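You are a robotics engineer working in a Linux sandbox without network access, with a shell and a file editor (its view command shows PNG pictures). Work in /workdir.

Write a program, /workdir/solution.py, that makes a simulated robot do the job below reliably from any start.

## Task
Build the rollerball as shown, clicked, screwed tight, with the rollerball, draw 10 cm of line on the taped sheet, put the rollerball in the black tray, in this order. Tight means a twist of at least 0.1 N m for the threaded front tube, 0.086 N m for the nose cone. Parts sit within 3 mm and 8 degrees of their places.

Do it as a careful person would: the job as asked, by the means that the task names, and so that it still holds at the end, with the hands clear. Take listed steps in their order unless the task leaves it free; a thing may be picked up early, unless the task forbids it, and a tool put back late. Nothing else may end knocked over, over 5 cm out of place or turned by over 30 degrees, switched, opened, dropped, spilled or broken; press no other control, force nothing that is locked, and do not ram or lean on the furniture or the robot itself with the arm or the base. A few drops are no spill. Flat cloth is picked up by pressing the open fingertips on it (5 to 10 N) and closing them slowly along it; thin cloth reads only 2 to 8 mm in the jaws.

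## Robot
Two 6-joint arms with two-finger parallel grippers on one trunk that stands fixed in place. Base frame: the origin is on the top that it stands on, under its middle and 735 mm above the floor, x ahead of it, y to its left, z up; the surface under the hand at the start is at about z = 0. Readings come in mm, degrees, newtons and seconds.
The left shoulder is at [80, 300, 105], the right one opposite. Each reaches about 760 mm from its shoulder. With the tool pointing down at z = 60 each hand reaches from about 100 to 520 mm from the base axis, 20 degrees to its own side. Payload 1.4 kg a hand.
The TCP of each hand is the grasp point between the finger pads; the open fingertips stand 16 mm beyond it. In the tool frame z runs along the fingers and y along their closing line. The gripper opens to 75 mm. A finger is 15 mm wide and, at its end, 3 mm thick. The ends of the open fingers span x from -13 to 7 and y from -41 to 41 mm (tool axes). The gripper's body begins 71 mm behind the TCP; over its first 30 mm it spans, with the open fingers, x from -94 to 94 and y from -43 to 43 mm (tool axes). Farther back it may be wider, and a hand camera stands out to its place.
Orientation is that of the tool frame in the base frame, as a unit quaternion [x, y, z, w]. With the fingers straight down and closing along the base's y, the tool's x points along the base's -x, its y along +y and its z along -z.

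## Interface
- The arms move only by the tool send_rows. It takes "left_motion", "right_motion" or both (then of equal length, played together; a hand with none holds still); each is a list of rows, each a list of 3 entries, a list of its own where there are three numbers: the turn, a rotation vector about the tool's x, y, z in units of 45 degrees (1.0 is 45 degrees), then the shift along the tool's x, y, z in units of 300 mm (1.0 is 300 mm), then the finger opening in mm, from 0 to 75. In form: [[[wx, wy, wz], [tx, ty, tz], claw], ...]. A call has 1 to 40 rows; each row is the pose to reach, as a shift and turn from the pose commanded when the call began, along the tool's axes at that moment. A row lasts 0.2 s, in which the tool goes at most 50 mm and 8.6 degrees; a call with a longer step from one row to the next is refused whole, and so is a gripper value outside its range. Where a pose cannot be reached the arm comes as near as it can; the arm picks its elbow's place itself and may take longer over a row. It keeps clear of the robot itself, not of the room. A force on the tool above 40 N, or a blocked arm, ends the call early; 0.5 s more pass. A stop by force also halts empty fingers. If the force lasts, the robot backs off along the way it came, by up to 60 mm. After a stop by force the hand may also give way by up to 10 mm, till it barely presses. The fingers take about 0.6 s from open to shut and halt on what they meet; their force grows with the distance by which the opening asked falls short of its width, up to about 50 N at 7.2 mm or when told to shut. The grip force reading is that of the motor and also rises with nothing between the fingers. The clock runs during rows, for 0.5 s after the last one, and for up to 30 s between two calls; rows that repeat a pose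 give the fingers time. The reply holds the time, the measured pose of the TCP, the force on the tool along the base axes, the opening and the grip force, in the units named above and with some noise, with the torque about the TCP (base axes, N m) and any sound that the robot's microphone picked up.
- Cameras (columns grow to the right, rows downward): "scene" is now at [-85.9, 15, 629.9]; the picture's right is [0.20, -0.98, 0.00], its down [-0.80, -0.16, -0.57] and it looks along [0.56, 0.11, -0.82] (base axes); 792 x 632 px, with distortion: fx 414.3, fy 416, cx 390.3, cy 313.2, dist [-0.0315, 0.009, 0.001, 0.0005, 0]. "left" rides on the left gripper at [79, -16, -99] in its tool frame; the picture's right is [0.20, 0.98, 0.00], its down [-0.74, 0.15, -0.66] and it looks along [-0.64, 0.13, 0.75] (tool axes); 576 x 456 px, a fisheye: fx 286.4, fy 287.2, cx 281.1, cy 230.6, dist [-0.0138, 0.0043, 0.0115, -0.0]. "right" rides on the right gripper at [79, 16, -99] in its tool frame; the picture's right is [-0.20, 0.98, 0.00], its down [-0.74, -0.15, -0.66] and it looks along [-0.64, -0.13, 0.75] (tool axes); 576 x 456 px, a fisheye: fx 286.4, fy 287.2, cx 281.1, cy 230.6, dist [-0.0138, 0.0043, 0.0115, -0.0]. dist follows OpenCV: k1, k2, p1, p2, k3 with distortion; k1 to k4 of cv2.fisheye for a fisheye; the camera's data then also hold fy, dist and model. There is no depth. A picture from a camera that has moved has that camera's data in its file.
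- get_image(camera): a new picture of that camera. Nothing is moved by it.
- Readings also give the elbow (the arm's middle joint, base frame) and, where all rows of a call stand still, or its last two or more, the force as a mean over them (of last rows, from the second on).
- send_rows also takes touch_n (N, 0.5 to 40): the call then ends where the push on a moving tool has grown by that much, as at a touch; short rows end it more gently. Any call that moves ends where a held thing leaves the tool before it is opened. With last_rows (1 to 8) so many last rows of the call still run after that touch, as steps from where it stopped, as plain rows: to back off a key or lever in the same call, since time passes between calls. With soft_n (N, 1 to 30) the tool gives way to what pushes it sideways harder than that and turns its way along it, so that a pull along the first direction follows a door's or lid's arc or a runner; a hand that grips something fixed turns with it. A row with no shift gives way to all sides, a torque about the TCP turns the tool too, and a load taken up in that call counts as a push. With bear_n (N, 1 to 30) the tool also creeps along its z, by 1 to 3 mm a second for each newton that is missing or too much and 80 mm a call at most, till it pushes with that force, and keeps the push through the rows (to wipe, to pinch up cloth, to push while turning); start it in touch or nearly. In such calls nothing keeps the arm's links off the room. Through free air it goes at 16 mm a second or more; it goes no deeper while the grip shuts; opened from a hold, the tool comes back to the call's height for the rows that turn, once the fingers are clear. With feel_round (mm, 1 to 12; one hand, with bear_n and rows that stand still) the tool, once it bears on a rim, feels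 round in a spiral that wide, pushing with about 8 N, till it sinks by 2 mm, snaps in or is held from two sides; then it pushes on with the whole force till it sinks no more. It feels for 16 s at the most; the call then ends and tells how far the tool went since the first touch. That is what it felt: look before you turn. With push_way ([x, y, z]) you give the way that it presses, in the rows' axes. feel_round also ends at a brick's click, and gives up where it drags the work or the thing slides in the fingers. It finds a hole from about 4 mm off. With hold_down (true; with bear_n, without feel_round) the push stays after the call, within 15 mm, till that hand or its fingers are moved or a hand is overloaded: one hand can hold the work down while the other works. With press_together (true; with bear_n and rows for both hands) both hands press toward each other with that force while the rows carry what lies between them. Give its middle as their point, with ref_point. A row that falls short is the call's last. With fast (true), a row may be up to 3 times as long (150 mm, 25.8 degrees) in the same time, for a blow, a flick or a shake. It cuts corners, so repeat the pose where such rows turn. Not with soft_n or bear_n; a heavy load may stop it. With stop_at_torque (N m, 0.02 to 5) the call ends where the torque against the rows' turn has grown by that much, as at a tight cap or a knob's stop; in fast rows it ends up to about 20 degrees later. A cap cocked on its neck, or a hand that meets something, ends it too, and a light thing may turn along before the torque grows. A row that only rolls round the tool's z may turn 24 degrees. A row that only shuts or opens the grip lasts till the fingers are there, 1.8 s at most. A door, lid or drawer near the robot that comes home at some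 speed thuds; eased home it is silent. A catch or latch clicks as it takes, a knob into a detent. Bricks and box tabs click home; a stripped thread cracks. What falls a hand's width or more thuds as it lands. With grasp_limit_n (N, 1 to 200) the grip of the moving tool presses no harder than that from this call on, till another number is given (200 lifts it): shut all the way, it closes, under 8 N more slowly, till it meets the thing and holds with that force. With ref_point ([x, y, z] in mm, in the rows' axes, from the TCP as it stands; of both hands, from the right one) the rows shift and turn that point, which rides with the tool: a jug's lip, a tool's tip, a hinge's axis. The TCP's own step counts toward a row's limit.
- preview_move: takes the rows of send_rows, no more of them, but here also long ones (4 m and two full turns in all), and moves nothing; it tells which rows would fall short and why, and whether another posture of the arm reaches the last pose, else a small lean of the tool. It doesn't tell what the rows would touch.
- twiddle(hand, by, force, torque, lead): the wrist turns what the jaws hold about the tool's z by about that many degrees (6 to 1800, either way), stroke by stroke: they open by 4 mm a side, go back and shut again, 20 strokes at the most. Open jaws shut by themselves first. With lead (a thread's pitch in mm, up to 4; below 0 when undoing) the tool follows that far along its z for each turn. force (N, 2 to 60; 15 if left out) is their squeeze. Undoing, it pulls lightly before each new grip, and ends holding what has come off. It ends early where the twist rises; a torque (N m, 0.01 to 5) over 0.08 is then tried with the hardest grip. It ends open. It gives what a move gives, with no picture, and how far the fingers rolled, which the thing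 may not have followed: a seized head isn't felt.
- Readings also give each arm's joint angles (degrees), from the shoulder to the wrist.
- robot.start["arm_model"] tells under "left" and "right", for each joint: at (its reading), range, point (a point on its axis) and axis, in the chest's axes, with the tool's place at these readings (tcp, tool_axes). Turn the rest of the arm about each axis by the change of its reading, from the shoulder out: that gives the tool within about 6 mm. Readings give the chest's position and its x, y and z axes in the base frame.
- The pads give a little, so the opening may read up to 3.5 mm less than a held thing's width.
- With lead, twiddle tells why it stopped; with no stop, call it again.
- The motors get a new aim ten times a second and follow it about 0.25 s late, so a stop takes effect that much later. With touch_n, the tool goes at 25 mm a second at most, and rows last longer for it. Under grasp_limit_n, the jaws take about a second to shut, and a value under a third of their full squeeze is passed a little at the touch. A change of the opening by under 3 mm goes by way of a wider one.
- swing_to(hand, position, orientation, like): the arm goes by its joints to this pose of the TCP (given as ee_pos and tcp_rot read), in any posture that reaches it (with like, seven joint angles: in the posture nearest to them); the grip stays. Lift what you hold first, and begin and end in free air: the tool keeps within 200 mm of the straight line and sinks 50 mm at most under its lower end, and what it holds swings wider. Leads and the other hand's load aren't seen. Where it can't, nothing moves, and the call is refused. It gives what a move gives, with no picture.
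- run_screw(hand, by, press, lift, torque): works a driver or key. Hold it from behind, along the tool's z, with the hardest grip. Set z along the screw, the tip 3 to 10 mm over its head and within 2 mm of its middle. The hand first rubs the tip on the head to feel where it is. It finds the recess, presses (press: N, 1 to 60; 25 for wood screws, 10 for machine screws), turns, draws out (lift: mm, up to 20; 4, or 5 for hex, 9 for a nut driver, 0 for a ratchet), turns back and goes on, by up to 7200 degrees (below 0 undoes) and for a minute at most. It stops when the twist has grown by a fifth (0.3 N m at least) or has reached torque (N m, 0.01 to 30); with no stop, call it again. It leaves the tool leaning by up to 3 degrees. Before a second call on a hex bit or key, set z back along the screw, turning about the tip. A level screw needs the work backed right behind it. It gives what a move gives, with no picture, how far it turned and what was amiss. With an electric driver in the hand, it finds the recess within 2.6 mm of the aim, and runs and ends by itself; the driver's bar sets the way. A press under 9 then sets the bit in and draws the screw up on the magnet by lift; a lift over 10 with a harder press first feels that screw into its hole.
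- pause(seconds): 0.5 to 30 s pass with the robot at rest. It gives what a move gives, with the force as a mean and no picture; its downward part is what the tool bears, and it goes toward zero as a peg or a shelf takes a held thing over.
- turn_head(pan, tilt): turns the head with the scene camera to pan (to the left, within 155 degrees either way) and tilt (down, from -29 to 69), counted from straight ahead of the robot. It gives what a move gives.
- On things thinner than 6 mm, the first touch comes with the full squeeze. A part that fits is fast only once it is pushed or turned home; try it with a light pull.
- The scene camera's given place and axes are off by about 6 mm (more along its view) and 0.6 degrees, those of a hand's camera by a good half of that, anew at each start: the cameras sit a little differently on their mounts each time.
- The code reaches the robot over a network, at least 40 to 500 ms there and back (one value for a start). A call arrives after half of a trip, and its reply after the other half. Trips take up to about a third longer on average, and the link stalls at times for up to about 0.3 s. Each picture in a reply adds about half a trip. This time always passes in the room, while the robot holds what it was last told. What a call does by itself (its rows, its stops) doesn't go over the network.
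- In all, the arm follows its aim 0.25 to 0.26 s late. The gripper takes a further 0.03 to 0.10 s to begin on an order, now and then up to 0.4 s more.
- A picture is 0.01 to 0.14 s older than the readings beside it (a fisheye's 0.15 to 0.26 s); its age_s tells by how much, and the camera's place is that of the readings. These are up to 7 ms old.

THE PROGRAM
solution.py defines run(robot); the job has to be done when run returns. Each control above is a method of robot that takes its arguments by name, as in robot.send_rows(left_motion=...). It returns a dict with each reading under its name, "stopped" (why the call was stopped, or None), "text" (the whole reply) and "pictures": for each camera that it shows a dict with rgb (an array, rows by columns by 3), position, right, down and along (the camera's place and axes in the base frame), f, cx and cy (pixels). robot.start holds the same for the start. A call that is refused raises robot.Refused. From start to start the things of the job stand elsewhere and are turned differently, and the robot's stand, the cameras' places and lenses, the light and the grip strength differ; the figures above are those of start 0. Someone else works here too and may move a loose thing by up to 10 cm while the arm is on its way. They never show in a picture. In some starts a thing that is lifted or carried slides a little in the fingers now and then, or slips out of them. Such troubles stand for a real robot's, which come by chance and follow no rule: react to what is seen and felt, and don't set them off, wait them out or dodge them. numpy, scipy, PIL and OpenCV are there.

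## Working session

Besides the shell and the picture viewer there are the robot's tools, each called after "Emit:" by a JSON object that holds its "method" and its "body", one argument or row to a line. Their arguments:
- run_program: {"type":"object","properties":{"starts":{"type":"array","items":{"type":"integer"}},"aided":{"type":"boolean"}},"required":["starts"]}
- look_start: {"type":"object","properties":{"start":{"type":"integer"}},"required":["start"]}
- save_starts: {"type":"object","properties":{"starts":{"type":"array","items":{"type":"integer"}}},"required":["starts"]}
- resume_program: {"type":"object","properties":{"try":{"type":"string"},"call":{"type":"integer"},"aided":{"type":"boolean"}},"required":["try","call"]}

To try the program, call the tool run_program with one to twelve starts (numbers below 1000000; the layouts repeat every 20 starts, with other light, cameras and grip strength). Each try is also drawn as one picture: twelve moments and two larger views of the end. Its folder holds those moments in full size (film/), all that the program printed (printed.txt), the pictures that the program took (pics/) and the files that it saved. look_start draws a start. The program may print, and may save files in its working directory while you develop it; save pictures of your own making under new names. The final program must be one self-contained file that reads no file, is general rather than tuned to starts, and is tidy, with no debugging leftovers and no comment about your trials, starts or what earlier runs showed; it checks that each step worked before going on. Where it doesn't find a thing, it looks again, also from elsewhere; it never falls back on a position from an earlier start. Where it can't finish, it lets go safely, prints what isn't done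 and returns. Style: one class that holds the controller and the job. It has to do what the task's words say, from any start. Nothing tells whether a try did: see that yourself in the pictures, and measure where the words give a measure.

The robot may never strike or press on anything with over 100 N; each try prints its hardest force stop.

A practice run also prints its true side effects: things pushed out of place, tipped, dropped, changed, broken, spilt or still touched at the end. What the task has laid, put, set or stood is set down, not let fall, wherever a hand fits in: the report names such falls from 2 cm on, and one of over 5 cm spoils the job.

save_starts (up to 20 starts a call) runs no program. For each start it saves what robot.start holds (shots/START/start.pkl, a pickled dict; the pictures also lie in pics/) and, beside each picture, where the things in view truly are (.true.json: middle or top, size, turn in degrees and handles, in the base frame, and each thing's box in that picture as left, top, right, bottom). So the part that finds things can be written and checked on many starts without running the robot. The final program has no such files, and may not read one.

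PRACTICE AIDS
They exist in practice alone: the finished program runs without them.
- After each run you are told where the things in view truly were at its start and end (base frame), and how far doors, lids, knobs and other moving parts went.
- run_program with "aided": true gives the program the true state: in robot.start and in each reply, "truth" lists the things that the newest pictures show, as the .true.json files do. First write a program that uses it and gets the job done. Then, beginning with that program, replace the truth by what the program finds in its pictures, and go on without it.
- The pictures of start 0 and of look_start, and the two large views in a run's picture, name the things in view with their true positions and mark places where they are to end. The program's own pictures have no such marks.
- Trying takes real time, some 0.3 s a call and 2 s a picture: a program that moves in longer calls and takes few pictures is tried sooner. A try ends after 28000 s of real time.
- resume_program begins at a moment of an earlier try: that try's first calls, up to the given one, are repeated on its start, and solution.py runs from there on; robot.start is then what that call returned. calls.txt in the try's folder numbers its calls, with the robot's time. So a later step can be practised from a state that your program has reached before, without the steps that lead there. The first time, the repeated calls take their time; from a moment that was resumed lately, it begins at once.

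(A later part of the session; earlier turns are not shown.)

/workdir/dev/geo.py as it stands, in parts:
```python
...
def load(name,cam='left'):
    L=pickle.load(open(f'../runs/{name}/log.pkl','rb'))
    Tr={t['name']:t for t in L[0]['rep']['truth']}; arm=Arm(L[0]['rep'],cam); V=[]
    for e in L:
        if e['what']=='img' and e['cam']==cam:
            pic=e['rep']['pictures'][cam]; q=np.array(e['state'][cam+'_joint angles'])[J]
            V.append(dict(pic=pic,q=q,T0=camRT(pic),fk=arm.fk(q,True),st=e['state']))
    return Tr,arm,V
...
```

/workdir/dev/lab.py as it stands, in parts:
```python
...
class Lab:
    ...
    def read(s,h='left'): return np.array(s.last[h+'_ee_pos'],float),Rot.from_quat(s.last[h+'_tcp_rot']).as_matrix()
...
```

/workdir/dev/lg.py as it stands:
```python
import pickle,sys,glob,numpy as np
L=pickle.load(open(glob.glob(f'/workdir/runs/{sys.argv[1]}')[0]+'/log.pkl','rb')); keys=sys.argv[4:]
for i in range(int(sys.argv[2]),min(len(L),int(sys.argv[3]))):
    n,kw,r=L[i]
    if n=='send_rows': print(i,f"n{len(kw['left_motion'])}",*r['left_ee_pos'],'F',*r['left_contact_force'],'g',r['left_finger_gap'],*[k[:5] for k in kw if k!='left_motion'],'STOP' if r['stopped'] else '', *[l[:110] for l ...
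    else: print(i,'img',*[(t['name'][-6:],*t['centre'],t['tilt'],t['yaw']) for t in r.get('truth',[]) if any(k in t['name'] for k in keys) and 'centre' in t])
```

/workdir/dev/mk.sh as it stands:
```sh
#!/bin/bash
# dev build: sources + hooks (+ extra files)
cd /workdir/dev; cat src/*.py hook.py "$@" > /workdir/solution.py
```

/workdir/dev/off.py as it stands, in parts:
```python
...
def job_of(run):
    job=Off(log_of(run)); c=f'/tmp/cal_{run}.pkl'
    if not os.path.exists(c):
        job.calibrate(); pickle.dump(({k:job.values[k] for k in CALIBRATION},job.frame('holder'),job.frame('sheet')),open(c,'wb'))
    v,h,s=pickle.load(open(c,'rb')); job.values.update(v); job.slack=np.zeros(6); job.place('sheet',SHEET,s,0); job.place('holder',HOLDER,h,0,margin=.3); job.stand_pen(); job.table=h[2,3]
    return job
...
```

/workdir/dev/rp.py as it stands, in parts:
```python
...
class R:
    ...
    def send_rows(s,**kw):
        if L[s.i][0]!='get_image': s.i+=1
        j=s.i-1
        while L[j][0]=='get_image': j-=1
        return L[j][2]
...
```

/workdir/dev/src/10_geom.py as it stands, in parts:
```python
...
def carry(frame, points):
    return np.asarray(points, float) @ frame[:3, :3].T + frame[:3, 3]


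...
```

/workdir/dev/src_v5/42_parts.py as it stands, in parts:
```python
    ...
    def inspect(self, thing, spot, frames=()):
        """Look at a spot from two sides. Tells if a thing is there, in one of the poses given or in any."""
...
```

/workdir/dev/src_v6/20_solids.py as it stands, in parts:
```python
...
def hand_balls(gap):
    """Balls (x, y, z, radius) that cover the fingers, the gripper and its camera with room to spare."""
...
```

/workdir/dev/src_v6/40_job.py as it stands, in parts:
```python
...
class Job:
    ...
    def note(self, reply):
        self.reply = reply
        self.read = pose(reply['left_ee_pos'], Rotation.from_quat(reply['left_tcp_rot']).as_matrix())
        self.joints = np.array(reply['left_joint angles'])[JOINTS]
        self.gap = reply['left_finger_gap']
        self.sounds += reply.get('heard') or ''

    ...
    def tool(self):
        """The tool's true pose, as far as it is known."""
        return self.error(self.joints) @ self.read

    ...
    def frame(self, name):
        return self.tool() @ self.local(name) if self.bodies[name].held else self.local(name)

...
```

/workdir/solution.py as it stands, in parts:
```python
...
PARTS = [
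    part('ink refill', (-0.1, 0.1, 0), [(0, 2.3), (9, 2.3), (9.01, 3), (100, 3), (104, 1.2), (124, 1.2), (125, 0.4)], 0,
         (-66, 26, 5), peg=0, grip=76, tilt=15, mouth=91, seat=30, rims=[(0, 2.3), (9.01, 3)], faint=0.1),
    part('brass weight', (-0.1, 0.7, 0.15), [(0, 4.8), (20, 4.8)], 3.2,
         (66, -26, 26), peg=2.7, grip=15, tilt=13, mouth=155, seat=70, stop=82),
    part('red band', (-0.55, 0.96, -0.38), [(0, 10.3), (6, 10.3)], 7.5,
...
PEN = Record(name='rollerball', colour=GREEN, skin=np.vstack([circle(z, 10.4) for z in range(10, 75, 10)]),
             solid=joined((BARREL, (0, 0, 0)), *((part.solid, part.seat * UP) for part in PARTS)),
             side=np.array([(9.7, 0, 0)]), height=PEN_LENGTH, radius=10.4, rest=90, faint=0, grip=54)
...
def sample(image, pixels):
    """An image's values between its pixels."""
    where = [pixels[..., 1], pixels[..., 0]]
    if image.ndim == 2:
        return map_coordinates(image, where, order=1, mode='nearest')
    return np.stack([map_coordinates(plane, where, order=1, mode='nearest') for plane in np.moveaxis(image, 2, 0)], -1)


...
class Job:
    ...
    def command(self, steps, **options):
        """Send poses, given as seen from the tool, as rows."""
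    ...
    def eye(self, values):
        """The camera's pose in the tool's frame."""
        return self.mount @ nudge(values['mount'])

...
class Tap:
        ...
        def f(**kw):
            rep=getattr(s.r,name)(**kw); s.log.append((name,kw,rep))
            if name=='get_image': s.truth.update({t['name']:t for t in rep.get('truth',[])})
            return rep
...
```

```bash
cd /workdir/dev; cat ../runs/038_start713/out.txt | sed -n 1,200p | grep -n -i -E "cone|Trouble|confirm" | cut -c1-220; python3 lg.py 038_start713 296 330 cone | cut -c1-230
```

```text
28:  fit67 c263 cone 0.11 slack [ 0.   -0.05 -0.06 -0.02  0.   -0.  ]
29:Trouble: the nose cone is not where it was expected.
30:NOTE recover nose cone c 263 fit 67 
31:  confirm  cone c 272 2 [(346.0, 298.0, 24.0, 'S', 0.01)]
33:  fit72 c277 cone 0.19 slack [ 0.   -0.15 -0.13 -0.04 -0.08 -0.01]
34:  fit73 c277 cone 0.17 slack [ 0.   -0.15 -0.13 -0.04 -0.08 -0.01]
35:  fit74 c277 cone 0.34 slack [ 0.   -0.15 -0.13 -0.04 -0.08 -0.01]
36:  fit75 c277 cone 0.31 slack [ 0.   -0.15 -0.13 -0.04 -0.08 -0.01]
37:  fit77 c277 cone 0.27 slack [ 0.   -0.15 -0.13 -0.04 -0.08 -0.01]
38:  fit79 c277 cone 0.17 slack [ 0.   -0.15 -0.13 -0.04 -0.08 -0.01]
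39:  fit81 c277 cone 0.30 slack [ 0.   -0.15 -0.13 -0.04 -0.08 -0.01]
40:  fit84 c279 cone 0.28 slack [ 0.21 -0.04 -0.27 -0.08 -0.38  0.02]
41:  fit85 c279 cone 0.20 slack [ 0.21 -0.04 -0.27 -0.08 -0.38  0.02]
42:  fit86 c279 cone 0.24 slack [ 0.21 -0.04 -0.27 -0.08 -0.38  0.02]
43:  fit92 c279 cone 0.27 slack [ 0.21 -0.04 -0.27 -0.08 -0.38  0.02]
44:  fit93 c279 cone 0.28 slack [ 0.21 -0.04 -0.27 -0.08 -0.38  0.02]
45:  fit94 c279 cone 0.22 slack [ 0.21 -0.04 -0.27 -0.08 -0.38  0.02]
46:  fit95 c279 cone 0.34 slack [ 0.21 -0.04 -0.27 -0.08 -0.38  0.02]
47:  fit96 c279 cone 0.39 slack [ 0.21 -0.04 -0.27 -0.08 -0.38  0.02]
48:  fit98 c281 cone 0.31 slack [ 0.06 -0.11 -0.17 -0.06 -0.33  0.  ]
49:  fit99 c281 cone 0.10 slack [ 0.06 -0.11 -0.17 -0.06 -0.33  0.  ]
50:  fit100 c281 cone 0.21 slack [ 0.06 -0.11 -0.17 -0.06 -0.33  0.  ]
51:  fit101 c281 cone 0.11 slack [ 0.06 -0.11 -0.17 -0.06 -0.33  0.  ]
52:  fit105 c281 cone 0.25 slack [ 0.06 -0.11 -0.17 -0.06 -0.33  0.  ]
53:  fit108 c281 cone 0.19 slack [ 0.06 -0.11 -0.17 -0.06 -0.33  0.  ]
54:  fit109 c281 cone 0.26 slack [ 0.06 -0.11 -0.17 -0.06 -0.33  0.  ]
55:  fit110 c281 cone 0.20 slack [ 0.06 -0.11 -0.17 -0.06 -0.33  0.  ]
56:  fit111 c281 cone 0.26 slack [ 0.06 -0.11 -0.17 -0.06 -0.33  0.  ]
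57:  fit113 c281 cone 0.25 slack [ 0.06 -0.11 -0.17 -0.06 -0.33  0.  ]
58:  fit116 c283 cone 0.20 slack [ 0.03 -0.01 -0.14 -0.06 -0.12  0.11]
59:  fit118 c283 cone 0.24 slack [ 0.03 -0.01 -0.14 -0.06 -0.12  0.11]
60:  fit119 c283 cone 0.00 slack [ 0.03 -0.01 -0.14 -0.06 -0.12  0.11]
61:  fit120 c283 cone 0.00 slack [ 0.03 -0.01 -0.14 -0.06 -0.12  0.11]
62:  fit121 c283 cone 0.00 slack [ 0.03 -0.01 -0.14 -0.06 -0.12  0.11]
63:  fit122 c283 cone 0.08 slack [ 0.03 -0.01 -0.14 -0.06 -0.12  0.11]
64:  fit124 c283 cone 0.36 slack [ 0.03 -0.01 -0.14 -0.06 -0.12  0.11]
65:  fit127 c283 cone 0.39 slack [ 0.03 -0.01 -0.14 -0.06 -0.12  0.11]
66:  fit130 c283 cone 0.34 slack [ 0.03 -0.01 -0.14 -0.06 -0.12  0.11]
67:  fit131 c283 cone 0.06 slack [ 0.03 -0.01 -0.14 -0.06 -0.12  0.11]
68:  fit132 c283 cone 0.30 slack [ 0.03 -0.01 -0.14 -0.06 -0.12  0.11]
69:  fit137 c290 cone 0.31 slack [ 0.04 -0.12 -0.08 -0.06 -0.18 -0.07]
70:  fit139 c290 cone 0.27 slack [-0.14 -0.24 -0.24  0.05 -0.12  0.05]
71:  fit140 c290 cone 0.06 slack [-0.14 -0.24 -0.24  0.05 -0.12  0.05]
72:  confirm  cone c 290 2 [(292.0, 234.0, 8.0, -138, 0.16), (283.0, 231.0, 0.0, 'S', 0.04), (275.0, 231.0, 14.0, 1, 0.04)]
74:  held  cone c 307 fit 143 [7.8 0.  8.8] 105.0 16.3 
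75:Trouble: the nose cone slipped from the fingers.
76:NOTE recover nose cone c 326 fit 144 
77:  fit147 c330 cone 0.39 slack [ 0.15 -0.03  0.03  0.06  0.02 -0.1 ]
78:  fit148 c330 cone 0.26 slack [ 0.15 -0.03  0.03  0.06  0.02 -0.1 ]
79:  fit149 c330 cone 0.11 slack [ 0.15 -0.03  0.03  0.06  0.02 -0.1 ]
80:  fit150 c330 cone 0.18 slack [ 0.15 -0.03  0.03  0.06  0.02 -0.1 ]
81:  fit151 c330 cone 0.15 slack [ 0.15 -0.03  0.03  0.06  0.02 -0.1 ]
82:  fit154 c330 cone 0.05 slack [ 0.15 -0.03  0.03  0.06  0.02 -0.1 ]
83:  fit155 c330 cone 0.09 slack [ 0.15 -0.03  0.03  0.06  0.02 -0.1 ]
84:  fit156 c330 cone 0.37 slack [ 0.15 -0.03  0.03  0.06  0.02 -0.1 ]
85:  fit157 c330 cone 0.21 slack [ 0.15 -0.03  0.03  0.06  0.02 -0.1 ]
86:  fit159 c330 cone 0.35 slack [ 0.15 -0.03  0.03  0.06  0.02 -0.1 ]
87:  fit161 c330 cone 0.38 slack [ 0.15 -0.03  0.03  0.06  0.02 -0.1 ]
88:  fit163 c332 cone 0.31 slack [ 0.14 -0.08 -0.03  0.01 -0.01 -0.13]
89:  fit164 c332 cone 0.10 slack [ 0.14 -0.08 -0.03  0.01 -0.01 -0.13]
90:  fit166 c332 cone 0.18 slack [ 0.14 -0.08 -0.03  0.01 -0.01 -0.13]
91:  fit169 c332 cone 0.34 slack [ 0.14 -0.08 -0.03  0.01 -0.01 -0.13]
92:  fit170 c332 cone 0.27 slack [ 0.14 -0.08 -0.03  0.01 -0.01 -0.13]
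93:  fit171 c332 cone 0.25 slack [ 0.14 -0.08 -0.03  0.01 -0.01 -0.13]
94:  fit172 c332 cone 0.32 slack [ 0.14 -0.08 -0.03  0.01 -0.01 -0.13]
95:  fit173 c332 cone 0.24 slack [ 0.14 -0.08 -0.03  0.01 -0.01 -0.13]
96:  fit174 c332 cone 0.17 slack [ 0.14 -0.08 -0.03  0.01 -0.01 -0.13]
97:  fit175 c332 cone 0.21 slack [ 0.14 -0.08 -0.03  0.01 -0.01 -0.13]
98:  fit176 c332 cone 0.22 slack [ 0.14 -0.08 -0.03  0.01 -0.01 -0.13]
99:  fit178 c334 cone 0.19 slack [0.08 0.1  0.11 0.12 0.03 0.02]
100:  fit179 c334 cone 0.14 slack [0.08 0.1  0.11 0.12 0.03 0.02]
101:  fit183 c334 cone 0.17 slack [0.08 0.1  0.11 0.12 0.03 0.02]
102:  fit184 c334 cone 0.34 slack [0.08 0.1  0.11 0.12 0.03 0.02]
103:  fit185 c334 cone 0.21 slack [0.08 0.1  0.11 0.12 0.03 0.02]
104:  fit187 c334 cone 0.36 slack [0.08 0.1  0.11 0.12 0.03 0.02]
105:  fit189 c334 cone 0.24 slack [0.08 0.1  0.11 0.12 0.03 0.02]
106:  fit191 c334 cone 0.32 slack [0.08 0.1  0.11 0.12 0.03 0.02]
107:  fit197 c336 cone 0.34 slack [ 0.11 -0.07 -0.02  0.06  0.06  0.06]
108:  fit198 c336 cone 0.21 slack [ 0.11 -0.07 -0.02  0.06  0.06  0.06]
109:  fit201 c336 cone 0.35 slack [ 0.11 -0.07 -0.02  0.06  0.06  0.06]
110:  fit202 c336 cone 0.25 slack [ 0.11 -0.07 -0.02  0.06  0.06  0.06]
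111:  fit206 c336 cone 0.04 slack [ 0.11 -0.07 -0.02  0.06  0.06  0.06]
112:  fit208 c336 cone 0.18 slack [ 0.11 -0.07 -0.02  0.06  0.06  0.06]
113:  fit210 c336 cone 0.34 slack [ 0.11 -0.07 -0.02  0.06  0.06  0.06]
114:  fit211 c336 cone 0.39 slack [ 0.11 -0.07 -0.02  0.06  0.06  0.06]
115:  fit212 c336 cone 0.28 slack [ 0.11 -0.07 -0.02  0.06  0.06  0.06]
116:  fit213 c336 cone 0.36 slack [ 0.11 -0.07 -0.02  0.06  0.06  0.06]
117:  fit217 c343 cone 0.32 slack [-0.06 -0.06  0.1   0.08  0.   -0.16]
118:  fit218 c343 cone 0.38 slack [-0.06 -0.06  0.1   0.08  0.   -0.16]
119:  fit220 c343 cone 0.34 slack [-0.09 -0.17  0.21 -0.07  0.15 -0.31]
120:  confirm  cone c 343 2 [(231.0, -41.0, 0.0, 'S', 0.13), (231.0, -41.0, 0.0, 'S', 0.12), (225.0, -48.0, 10.0, 63, 0.03)]
122:  held  cone c 355 fit 225 [ 1.   0.  18.4] 9.8 16.3 
123:  held  cone c 357 fit 226 [ 1.   0.  18.8] 10.2 16.3 [-0.4  0.7 42.6]
124:  held  cone c 359 fit 227 [ 0.6  0.  18.9] 9.3 16.3 [ 0.7 -0.3 30.7]
125:  held  cone c 366 fit 228 [ 0.8  0.  18.2] 8.9 16.3 [ 0.7 -0.5 -0.3]
296 n2 273.3 243.1 47.6 F 1.1 0.2 1.1 g 39.3 
297 n2 274.1 242.7 21.9 F 0.9 1.1 1.3 g 39.3 
298 img ('e cone', 270.0, 227.0, 7.0, 106, -47.0)
299 n2 272.1 241.6 21.1 F 0.6 -0.3 -0.1 g 39.3 
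300 n2 273.5 242.1 21.0 F -1.3 0.3 0.2 g 39.3 
301 n2 274.0 241.3 22.1 F 0.2 0.9 0.4 g 39.3 
302 n2 272.6 240.9 22.3 F 0.0 0.9 0.1 g 39.3 
303 n2 272.6 241.3 22.3 F 0.7 -0.9 0.7 g 39.3 
304 n2 272.6 241.8 18.1 F 0.0 -0.5 0.3 g 39.3 touch 
305 n3 272.7 241.7 18.2 F -0.1 -0.7 -0.7 g 16.3 grasp 
306 n4 273.0 241.6 42.0 F -0.1 0.5 -2.3 g 16.3 
307 img ('e cone', 270.0, 227.0, 31.0, 106, -47.0)
308 n7 271.5 243.0 191.1 F 0.6 0.6 -0.9 g 16.3 
309 n9 252.0 5.7 194.6 F -0.6 3.0 -2.0 g 16.3 
310 n6 253.4 4.4 72.5 F 1.7 -3.2 0.9 g 16.3 
311 n3 253.2 2.0 43.0 F 0.9 -0.5 0.5 g 16.3 touch 
312 n2 252.8 3.6 21.5 F 0.7 0.3 0.2 g 16.3 touch STOP
313 n2 253.3 3.6 20.9 F -1.7 2.3 3.8 g 16.3 touch 
314 n2 253.3 3.9 21.9 F 0.3 2.0 0.2 g 16.3 touch STOP
315 n2 252.2 3.2 20.9 F -1.0 2.4 4.6 g 16.3 touch 
316 n2 253.7 4.2 21.6 F -0.3 0.8 1.4 g 16.3 touch STOP
317 n3 253.8 4.0 21.3 F -0.6 0.2 0.5 g 24.4 grasp 
318 n13 252.5 -1.2 27.4 F -0.1 2.4 0.7 g 24.4 
319 img ('e cone', 246.0, -12.0, 7.0, 106, -58.0)
320 n2 252.4 -2.1 28.4 F -0.5 -0.8 0.6 g 24.4 
321 n2 253.5 -1.2 27.7 F -0.4 -0.9 0.8 g 24.4 touch STOP
322 n2 253.5 -1.3 27.3 F -1.4 -5.0 3.3 g 24.4 touch 
323 n2 253.2 -1.2 26.8 F -1.0 -1.4 4.4 g 24.4 touch 
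324 n3 253.9 -2.3 26.6 F -0.2 0.7 4.5 g 16.3 grasp 
325 n4 253.2 -3.0 46.4 F -0.6 -2.9 -1.7 g 16.3 
326 n7 251.5 -0.0 197.1 F 0.4 0.3 0.3 g 0.0 STOP heard: thud stopped in row 7 (left hand): the held thing left the tool; the commanded pose is now the measured one
327 n3 251.7 0.1 197.1 F 0.6 0.0 0.0 g 32.0 grasp 
328 n2 251.5 -0.1 203.8 F -0.1 2.2 -1.7 g 32.0 
329 n18 238.3 7.8 196.8 F -0.1 -1.6 1.2 g 32.0 
```

```bash
cd /workdir/dev; cat fits.py; python3 fits.py 038_start713 "[142,143,144]" 260 1; for r in ../runs/0{33,36,37}_start?13; do echo $r; grep -E "held  cone|Trouble" $r/out.txt | cut -c1-120; done
```

```text
"""python3 fits.py RUN|rp "[numbers]" [halfwidth [zoom [cy]]]"""
import sys,glob,cv2,numpy as np
d='/workdir/v/rp' if sys.argv[1]=='rp' else glob.glob(f'/workdir/runs/{sys.argv[1]}*')[0]
w=int(sys.argv[3]) if len(sys.argv)>3 else 0; k=float(sys.argv[4]) if len(sys.argv)>4 else (1 if w else .5); cy=int(sys.argv[5]) if len(sys.argv)>5 else 600
ims=[]
for i in eval(sys.argv[2]):
    im=cv2.imread(f'{d}/fit_{i:03d}.jpg')
    if im is None: continue
    if w: y=min(cy-w,912-2*w); im=im[y:y+2*w,590-w:590+w]
    im=cv2.resize(im,None,fx=k,fy=k,interpolation=cv2.INTER_AREA if k<1 else cv2.INTER_NEAREST); cv2.putText(im,str(i),(4,18),0,.6,(0,255,255),2); ims.append(im)
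n=max(1,1800//ims[0].shape[1])
while len(ims)%n and len(ims)>n: ims.append(ims[0]*0)
cv2.imwrite('/workdir/v/a.png',np.vstack([np.hstack(ims[i:i+n]) for i in range(0,len(ims),n)]))
../runs/033_start413
Trouble: the red band is not where it was expected.
Trouble: the red band is not where it was expected.
Trouble: the hand did not get to its place.
Trouble: the hand did not get to its place.
Trouble: a move was stopped in row 5 (left hand): the force on the tool passed its limit at 40 N (the readings are from 
../runs/036_start413
Trouble: the nose cone is not where it was expected.
  held  cone 0.28 0.29 [ 6.9  0.  11.9] 99.4 17.4
  held  cone 0.28 0.26 [-2.7 -0.  15.9] 68.4 17.8
  held  cone 0.2 0.29 [ 0.4 -0.  10.5] 67.3 17.8
  held  cone 0.21 0.25 [3.2 0.  7.7] 64.5 17.8
  held  cone 0.24 0.3 [4.  0.  7.8] 66.3 17.8
  held  cone 0.3 0.31 [4.5 0.  7.4] 67.0 17.8
  held  cone 0.41 0.34 [6.  0.  7.3] 68.7 16.5
Trouble: the arm has no room for a step.
Trouble: the arm has no room for a step.
Trouble: the arm has no room for a step.
Trouble: the arm has no room for a step.
Trouble: the arm has no room for a step.
../runs/037_start613
Trouble: the ink refill slipped from the fingers.
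Trouble: the ink refill was not found.
Trouble: the ink refill was not found.
Trouble: the brass weight slipped from the fingers.
Trouble: the brass weight did not go on.
Trouble: the brass weight did not go on.
Trouble: the brass weight did not go on.
Trouble: the brass weight did not go on.
```

View /workdir/v/a.png

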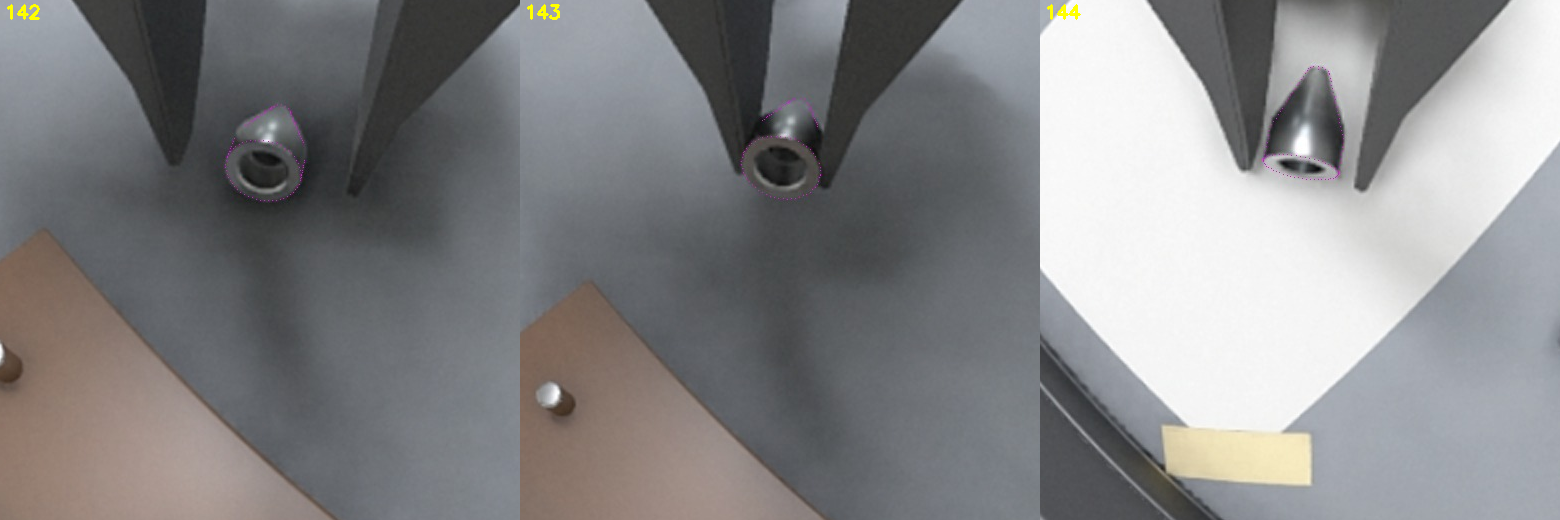

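```bash
cd /workdir/dev; cat > t45.py <<'EOF'
from off import *
run='038_start713'; job=job_of(run); L=job.L
for i in (304,305,312,316,317,318,320,321,322,323,324,325):
    job.note(L[i][2]); T=job.tool(); b=hand_balls(job.gap); p=carry(T,b[:,:3]); k=(p[:,2]-b[:,3]).argmin()
    tips=carry(T,[(6.5,0,15),(-4.4,0,16),(-17.5,0,2),(-50,0,-33),(-90,0,-66)])
    print(i,T[:3,3],'z',T[:3,2],'F',L[i][2]['left_contact_force'],'M',L[i][2]['left_moment'],'lowest',tips[:,2]-job.table,job.joints, L[i][2]['stopped'])
print(job.table, job.frame('holder')[:3,3])
EOF
timeout 300 python3 t45.py | cut -c1-330
```

```text
304 [283.53 229.83  18.05] z [ 0.  0. -1.] F [0.0, -0.5, 0.3] M [-0.01, 0.02, -0.01] lowest [ 2.87  1.84 15.81 50.74 83.65] [  27.7   -7.4  136.9   52.5   91.6 -103.2] None
305 [283.62 229.73  18.16] z [ 0.  0. -1.] F [-0.1, -0.7, -0.7] M [-0.05, -0.04, 0.03] lowest [ 2.97  1.95 15.92 50.85 83.76] [  27.7   -7.4  136.9   52.5   91.6 -103.2] None
312 [255.71 -11.62  18.15] z [ 0.02  0.02 -1.  ] F [0.7, 0.3, 0.2] M [-0.01, 0.03, 0.01] lowest [ 3.1   1.85 15.55 49.81 81.89] [ 65.2  25.1  98.4  58.9  92.7 -77.3] stopped in row 2 (left hand): the force on the tool changed by as much as was asked; the commanded pose now lies on the row's line, as far along as the tool got
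316 [256.68 -11.01  18.3 ] z [ 0.02  0.01 -1.  ] F [-0.3, 0.8, 1.4] M [0.04, 0.01, 0.01] lowest [ 3.24  2.01 15.73 50.03 82.18] [ 65.1  24.9  98.7  58.5  92.8 -77.3] stopped in row 2 (left hand): the force on the tool changed by as much as was asked; the commanded pose now lies on the row's line, as far along as the tool got
317 [256.77 -11.18  18.02] z [ 0.02  0.01 -1.  ] F [-0.6, 0.2, 0.5] M [0.0, -0.03, 0.02] lowest [ 2.97  1.72 15.41 49.64 81.7 ] [ 65.1  24.9  98.8  58.3  92.9 -77.3] None
318 [253.44 -13.56  19.84] z [ 0.48  0.31 -0.82] F [-0.1, 2.4, 0.7] M [-0.05, 0.03, 0.02] lowest [11.01  3.98  8.03 18.3  22.65] [ 77.8  37.4  92.1  66.2 123.7 -60.6] None
320 [253.36 -14.31  20.67] z [ 0.48  0.32 -0.82] F [-0.5, -0.8, 0.6] M [-0.03, -0.01, -0.01] lowest [11.92  4.84  8.77 18.74 22.76] [ 77.8  38.3  90.6  67.7 123.8 -59.4] None
321 [254.5  -13.36  19.96] z [ 0.48  0.32 -0.82] F [-0.4, -0.9, 0.8] M [-0.01, -0.01, -0.01] lowest [11.27  4.16  8.01 17.8  21.61] [ 77.6  38.4  90.8  67.5 124.  -59.5] stopped in row 2 (left hand): the force on the tool changed by as much as was asked; the commanded pose now lies on the row's line, as far along as the tool got
322 [254.49 -13.45  19.53] z [ 0.48  0.32 -0.81] F [-1.4, -5.0, 3.3] M [0.0, -0.01, 0.01] lowest [10.9   3.75  7.53 17.13 20.73] [ 77.7  38.5  90.9  67.4 124.2 -59.5] None
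323 [254.16 -13.31  19.06] z [ 0.48  0.32 -0.81] F [-1.0, -1.4, 4.4] M [-0.08, 0.04, 0.02] lowest [10.44  3.28  7.05 16.61 20.18] [ 77.7  38.5  90.9  67.4 124.3 -59.5] None
324 [254.83 -14.39  18.85] z [ 0.49  0.32 -0.81] F [-0.2, 0.7, 4.5] M [-0.03, 0.05, 0.03] lowest [10.32  3.11  6.75 15.99 19.2 ] [ 77.8  38.6  91.   67.1 124.7 -59.6] None
325 [254.18 -15.29  38.84] z [ 0.47  0.31 -0.82] F [-0.6, -2.9, -1.7] M [-0.04, -0.05, 0.02] lowest [29.96 22.96 27.08 37.51 42.04] [ 77.6  36.4  88.9  70.6 123.5 -59.9] None
0.2006469655701677 [230.41 109.98   0.2 ]
```

```bash
cd /workdir/dev; cp -r src src_v7; cat > y8.py <<'EOF'
import random,inspect
def MAIN(job):
    rnd=random.Random(str(job.robot.start['left_ee_pos'])+str(job.robot.start['left_contact_force']))
    things=PARTS+[PEN]; plan={t.name:rnd.choice(['mid','mid','rise','rise','over']) for t in rnd.sample(things,2)}
    print('NOTE plan',plan)
    send=job.send
    def drop():
        t=job.load; print('NOTE drop',t.name,plan.pop(t.name),job.frame(t.name)[:3,3].round(),'c',len(job.robot.log))
        z=[[0,0,0],[0,0,0]]
        job.robot.send_rows(left_motion=[z+[2*t.radius+12]]*3); job.robot.send_rows(left_motion=[[[0,0,0],[0,0,-.01],2*t.radius+12]]*2); job.command([np.eye(4)]*3)
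    def send2(poses,**o):
        fn=[f.function for f in inspect.stack(0)]; w=plan.get(job.load.name) if job.load else None
        if w=='mid' and 'travel' in fn and len(poses)>2: send(poses[:len(poses)//2]); drop()
        r=send(poses,**o)
        if w=='rise' and 'rise' in fn: drop()
        if w=='over' and 'lower' in fn and ('put_on' in fn or 'stroke' in fn): drop()
        return r
    job.send=send2
    job.run()
EOF
./mk.sh y8.py; python3 -c "import ast;ast.parse(open('../solution.py').read())"
```

```text
(no output)
```

Emit:
{"method": "run_program", "body": {
  "starts": [800,801,803,805,806,807,811,814,815,817,818,819],
  "aided": true
}}

```text
start 800: the program ran to its end; ended at 380 s after 195 calls; force stops 0; side effects: none; picture: runs/039_start800/film.png
truly, at the start (base frame, mm): brass balance weight middle [238.0, 306.0, 36.0], turned -120.0 degrees; red band middle [304.0, 419.0, 29.0], turned -120.0 degrees; black grip sleeve middle [305.0, 317.0, 39.0], turned -120.0 degrees; white ring middle [282.0, 381.0, 29.0], turned -120.0 degrees; ink refill middle [349.0, 393.0, 68.0], turned -120.0 degrees; threaded front tube middle [327.0, 355.0, 52.0], turned -120.0 degrees; nose cone middle [260.0, 344.0, 39.0], turned -120.0 degrees; rollerball middle [270.0, 160.0, 54.0], turned -90.0 degrees; taped sheet middle [290.0, 25.0, 0.0], its own corners [[202.0, 87.0, 0.0], [202.0, -37.0, 0.0], [378.0, -37.0, 0.0], [378.0, 87.0, 0.0]], 100% lying open; tray top [421.0, 91.0, 4.0], turned -92.0 degrees; square water flask middle [420.0, -330.0, 31.0], turned -90.0 degrees; flask cap middle [420.0, -260.0, 8.0], turned -90.0 degrees; pen parts board middle [293.0, 349.0, 18.0], turned -120.0 degrees; mixing dish middle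 [420.0, -410.0, 9.0], turned -90.0 degrees; paint caddy middle [275.0, -340.0, 14.0], turned -90.0 degrees; leaflet middle [585.0, 228.0, 133.0], turned -91.0 degrees
truly, at the end (base frame, mm): brass balance weight middle [238.0, 306.0, 36.0], turned -121.0 degrees; red band middle [305.0, 419.0, 29.0], turned -121.0 degrees; black grip sleeve middle [305.0, 317.0, 39.0], turned -121.0 degrees; white ring middle [282.0, 381.0, 29.0], turned -121.0 degrees; ink refill middle [308.0, 277.0, 29.0], turned -129.0 degrees; threaded front tube middle [327.0, 355.0, 52.0], turned -121.0 degrees; nose cone middle [260.0, 343.0, 39.0], turned -121.0 degrees; rollerball middle [270.0, 160.0, 54.0], turned -90.0 degrees; taped sheet middle [290.0, 25.0, 0.0], its own corners [[202.0, 87.0, 0.0], [202.0, -37.0, 0.0], [378.0, -37.0, 0.0], [378.0, 87.0, 0.0]], 100% lying open; tray top [421.0, 91.0, 4.0], turned -92.0 degrees; square water flask middle [420.0, -330.0, 31.0], turned -90.0 degrees; flask cap middle [420.0, -260.0, 8.0], turned -90.0 degrees; mixing dish middle [420.0, -410.0, 9.0], turned -90.0 degrees; paint caddy middle [275.0, -340.0, 14.0], turned -90.0 degrees; pen parts board middle [293.0, 349.0, 18.0], turned -121.0 degrees; medium blue brush middle [323.0, -152.0, 18.0], turned -90.0 degrees
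NOTE plan {'nose cone': 'mid', 'ink refill': 'mid'}
NOTE drop ink refill mid [330. 254. 114.] c 43
Trouble: the ink refill slipped from the fingers.
NOTE recover ink refill c 45 fit 20 
NOTE  -> [294. 279.  26.] 132 ([308.0, 277.0, 29.0], 65, -129.0)
Trouble: the ink refill is not where it was expected.
NOTE recover ink refill c 67 fit 36 
NOTE  -> [293. 279.  26.] 131 ([308.0, 277.0, 29.0], 65, -129.0)
Trouble: the ink refill is not where it was expected.
NOTE recover ink refill c 88 fit 52 
NOTE  -> [293. 278.  26.] 135 ([308.0, 277.0, 29.0], 65, -129.0)
Trouble: the ink refill is not where it was expected.
NOTE recover ink refill c 109 fit 66 
Trouble: the ink refill was not found.
NOTE recover ink refill c 141 fit 101 
Trouble: the ink refill was not found.
NOTE recover ink refill c 162 fit 126 
NOTE  -> [296. 278.  26.] 136 ([308.0, 277.0, 29.0], 65, -129.0)
Trouble: the ink refill is not where it was expected.
Not done: fitting the ink refill, fitting the brass weight, fitting the red band, fitting the threaded front tube, fitting the black grip sleeve, fitting the white ring, fitting the nose cone, drawing
calls 196 pics 70 t 379.6 cpu 126 real 802

start 801: the program ran to its end; ended at 548 s after 305 calls; force stops 0; side effects: none; picture: runs/039_start801/film.png
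truly, at the start (base frame, mm): brass balance weight middle [361.0, 309.0, 36.0], turned -89.0 degrees; red band middle [360.0, 441.0, 29.0], turned -89.0 degrees; black grip sleeve middle [413.0, 354.0, 39.0], turned -89.0 degrees; white ring middle [360.0, 397.0, 29.0], turned -89.0 degrees; ink refill middle [412.0, 442.0, 68.0], turned -89.0 degrees; threaded front tube middle [412.0, 398.0, 52.0], turned -89.0 degrees; nose cone middle [361.0, 353.0, 39.0], turned -89.0 degrees; rollerball middle [270.0, 160.0, 54.0], turned -90.0 degrees; taped sheet middle [290.0, 25.0, 0.0], its own corners [[202.0, 87.0, 0.0], [202.0, -37.0, 0.0], [378.0, -37.0, 0.0], [378.0, 87.0, 0.0]], 100% lying open; tray top [430.0, 85.0, 4.0], turned -82.0 degrees; square water flask middle [420.0, -330.0, 31.0], turned -90.0 degrees; flask cap middle [420.0, -260.0, 8.0], turned -90.0 degrees; pen parts board middle [387.0, 375.0, 18.0], turned -89.0 degrees; mixing dish middle [420.0, -410.0, 9.0], turned -90.0 degrees; paint caddy middle [275.0, -340.0, 14.0], turned -90.0 degrees; medium blue brush middle [323.0, -152.0, 18.0], turned -90.0 degrees
truly, at the end (base frame, mm): brass balance weight middle [270.0, 160.0, 88.0], turned -131.0 degrees; red band middle [270.0, 160.0, 86.0], turned -94.0 degrees; black grip sleeve middle [413.0, 354.0, 39.0], turned -90.0 degrees; white ring middle [361.0, 397.0, 29.0], turned -90.0 degrees; ink refill middle [270.0, 160.0, 101.0], turned -133.0 degrees; threaded front tube middle [422.0, 194.0, 18.0], turned -28.0 degrees; nose cone middle [361.0, 354.0, 39.0], turned -90.0 degrees; rollerball middle [270.0, 160.0, 54.0], turned -90.0 degrees; taped sheet middle [290.0, 25.0, 0.0], its own corners [[202.0, 87.0, 0.0], [202.0,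 -37.0, 0.0], [378.0, -37.0, 0.0], [378.0, 87.0, 0.0]], 100% lying open; tray top [430.0, 85.0, 4.0], turned -82.0 degrees; square water flask middle [420.0, -330.0, 31.0], turned -90.0 degrees; flask cap middle [420.0, -260.0, 8.0], turned -90.0 degrees; mixing dish middle [420.0, -410.0, 9.0], turned -90.0 degrees; paint caddy middle [275.0, -340.0, 14.0], turned -90.0 degrees; medium blue brush middle [323.0, -152.0, 18.0], turned -90.0 degrees; thin red brush middle [323.0, -116.0, 17.0], turned -90.0 degrees
NOTE plan {'threaded front tube': 'mid', 'red band': 'rise'}
NOTE drop red band rise [372. 444. 171.] c 97
Trouble: the red band slipped from the fingers.
NOTE recover red band c 99 fit 34 
NOTE  -> [368. 445.  23.] S ([361.0, 442.0, 29.0], 0, -91.0)
NOTE drop threaded front tube mid [392. 280. 184.] c 149
Trouble: the threaded front tube slipped from the fingers.
NOTE recover threaded front tube c 151 fit 50 
Trouble: the threaded front tube was not found.
NOTE recover threaded front tube c 182 fit 94 
Trouble: the threaded front tube was not found.
NOTE recover threaded front tube c 210 fit 134 
Trouble: the threaded front tube was not found.
NOTE recover threaded front tube c 232 fit 167 
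Trouble: the threaded front tube was not found.
NOTE recover threaded front tube c 253 fit 202 
Trouble: the threaded front tube was not found.
NOTE recover threaded front tube c 281 fit 250 
Trouble: the threaded front tube was not found.
Not done: fitting the threaded front tube, fitting the black grip sleeve, fitting the white ring, fitting the nose cone, drawing the line, putting the rollerball in the tray.
calls 306 pics 104 t 548.2 cpu 185 real 1205

start 803: the program ran to its end; ended at 849 s after 488 calls; force stops 0; side effects: none; picture: runs/039_start803/film.png
truly, at the start (base frame, mm): brass balance weight middle [239.0, 289.0, 36.0], turned -119.0 degrees; red band middle [304.0, 404.0, 29.0], turned -119.0 degrees; black grip sleeve middle [306.0, 302.0, 39.0], turned -119.0 degrees; white ring middle [282.0, 366.0, 29.0], turned -119.0 degrees; ink refill middle [349.0, 379.0, 68.0], turned -119.0 degrees; threaded front tube middle [328.0, 341.0, 52.0], turned -119.0 degrees; nose cone middle [261.0, 327.0, 39.0], turned -119.0 degrees; rollerball middle [270.0, 160.0, 54.0], turned -90.0 degrees; taped sheet middle [290.0, 25.0, 0.0], its own corners [[202.0, 87.0, 0.0], [202.0, -37.0, 0.0], [378.0, -37.0, 0.0], [378.0, 87.0, 0.0]], 100% lying open; tray top [453.0, 102.0, 4.0], turned -89.0 degrees; square water flask middle [420.0, -330.0, 31.0], turned -90.0 degrees; flask cap middle [420.0, -260.0, 8.0], turned -90.0 degrees; pen parts board middle [294.0, 334.0, 18.0], turned -119.0 degrees; mixing dish middle [420.0, -410.0, 9.0], turned -90.0 degrees; paint caddy middle [275.0, -340.0, 14.0], turned -90.0 degrees; medium blue brush middle [323.0, -152.0, 18.0], turned -90.0 degrees
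truly, at the end (base frame, mm): red band middle [454.0, 102.0, 14.0], turned -179.0 degrees; black grip sleeve middle [454.0, 73.0, 14.0], turned -179.0 degrees; white ring middle [454.0, 58.0, 14.0], turned -179.0 degrees; threaded front tube middle [454.0, 73.0, 14.0], turned -179.0 degrees; nose cone middle [454.0, 43.0, 14.0], turned 1.0 degrees; rollerball middle [453.0, 134.0, 14.0], turned -179.0 degrees; taped sheet middle [290.0, 25.0, 0.0], its own corners [[202.0, 87.0, 0.0], [202.0, -37.0, 0.0], [378.0, -37.0, 0.0], [378.0, 87.0, 0.0]], 100% lying open; tray top [453.0, 102.0, 4.0], turned -89.0 degrees; square water flask middle [420.0, -330.0, 31.0], turned -90.0 degrees; flask cap middle [420.0, -260.0, 8.0], turned -90.0 degrees; mixing dish middle [420.0, -410.0, 9.0], turned -90.0 degrees; paint caddy middle [275.0, -340.0, 14.0], turned -90.0 degrees; medium blue brush middle [323.0, -152.0, 18.0], turned -90.0 degrees; black tray middle [453.0, 102.0, 8.0], turned -89.0 degrees; thin red brush middle [323.0, -116.0, 17.0], turned -90.0 degrees; brush rest middle [303.0, -115.0, 9.0], turned -90.0 degrees
NOTE plan {'black grip sleeve': 'mid', 'red band': 'rise'}
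NOTE drop red band rise [293. 413. 175.] c 97
Trouble: the red band slipped from the fingers.
NOTE recover red band c 99 fit 34 
NOTE  -> [310. 406.  27.] S ([321.0, 399.0, 29.0], 0, -137.0)
NOTE drop black grip sleeve mid [293. 236. 175.] c 245
Trouble: the black grip sleeve slipped from the fingers.
NOTE recover black grip sleeve c 247 fit 80 
NOTE  -> [372. 129.  10.] -53 ([379.0, 124.0, 10.0], 90, -142.0)
line 116
The job is done.
calls 489 pics 90 t 848.5 cpu 109 real 2235

start 805: the program ran to its end; ended at 662 s after 405 calls; force stops 0; side effects: none; picture: runs/039_start805/film.png
truly, at the start (base frame, mm): brass balance weight middle [243.0, 267.0, 36.0], turned -82.0 degrees; red band middle [225.0, 398.0, 29.0], turned -82.0 degrees; black grip sleeve middle [289.0, 318.0, 39.0], turned -82.0 degrees; white ring middle [231.0, 354.0, 29.0], turned -82.0 degrees; ink refill middle [277.0, 405.0, 68.0], turned -82.0 degrees; threaded front tube middle [283.0, 361.0, 52.0], turned -82.0 degrees; nose cone middle [237.0, 310.0, 39.0], turned -82.0 degrees; rollerball middle [270.0, 160.0, 54.0], turned -90.0 degrees; taped sheet middle [290.0, 25.0, 0.0], its own corners [[202.0, 87.0, 0.0], [202.0, -37.0, 0.0], [378.0, -37.0, 0.0], [378.0, 87.0, 0.0]], 100% lying open; tray top [381.0, 246.0, 4.0], turned 94.0 degrees; square water flask middle [420.0, -330.0, 31.0], turned -90.0 degrees; black tray middle [381.0, 246.0, 8.0], turned 94.0 degrees; flask cap middle [420.0, -260.0, 8.0], turned -90.0 degrees; mixing dish middle [420.0, -410.0, 9.0], turned -90.0 degrees; paint caddy middle [275.0, -340.0, 14.0], turned -90.0 degrees; pen parts board middle [260.0, 336.0, 18.0], turned -82.0 degrees
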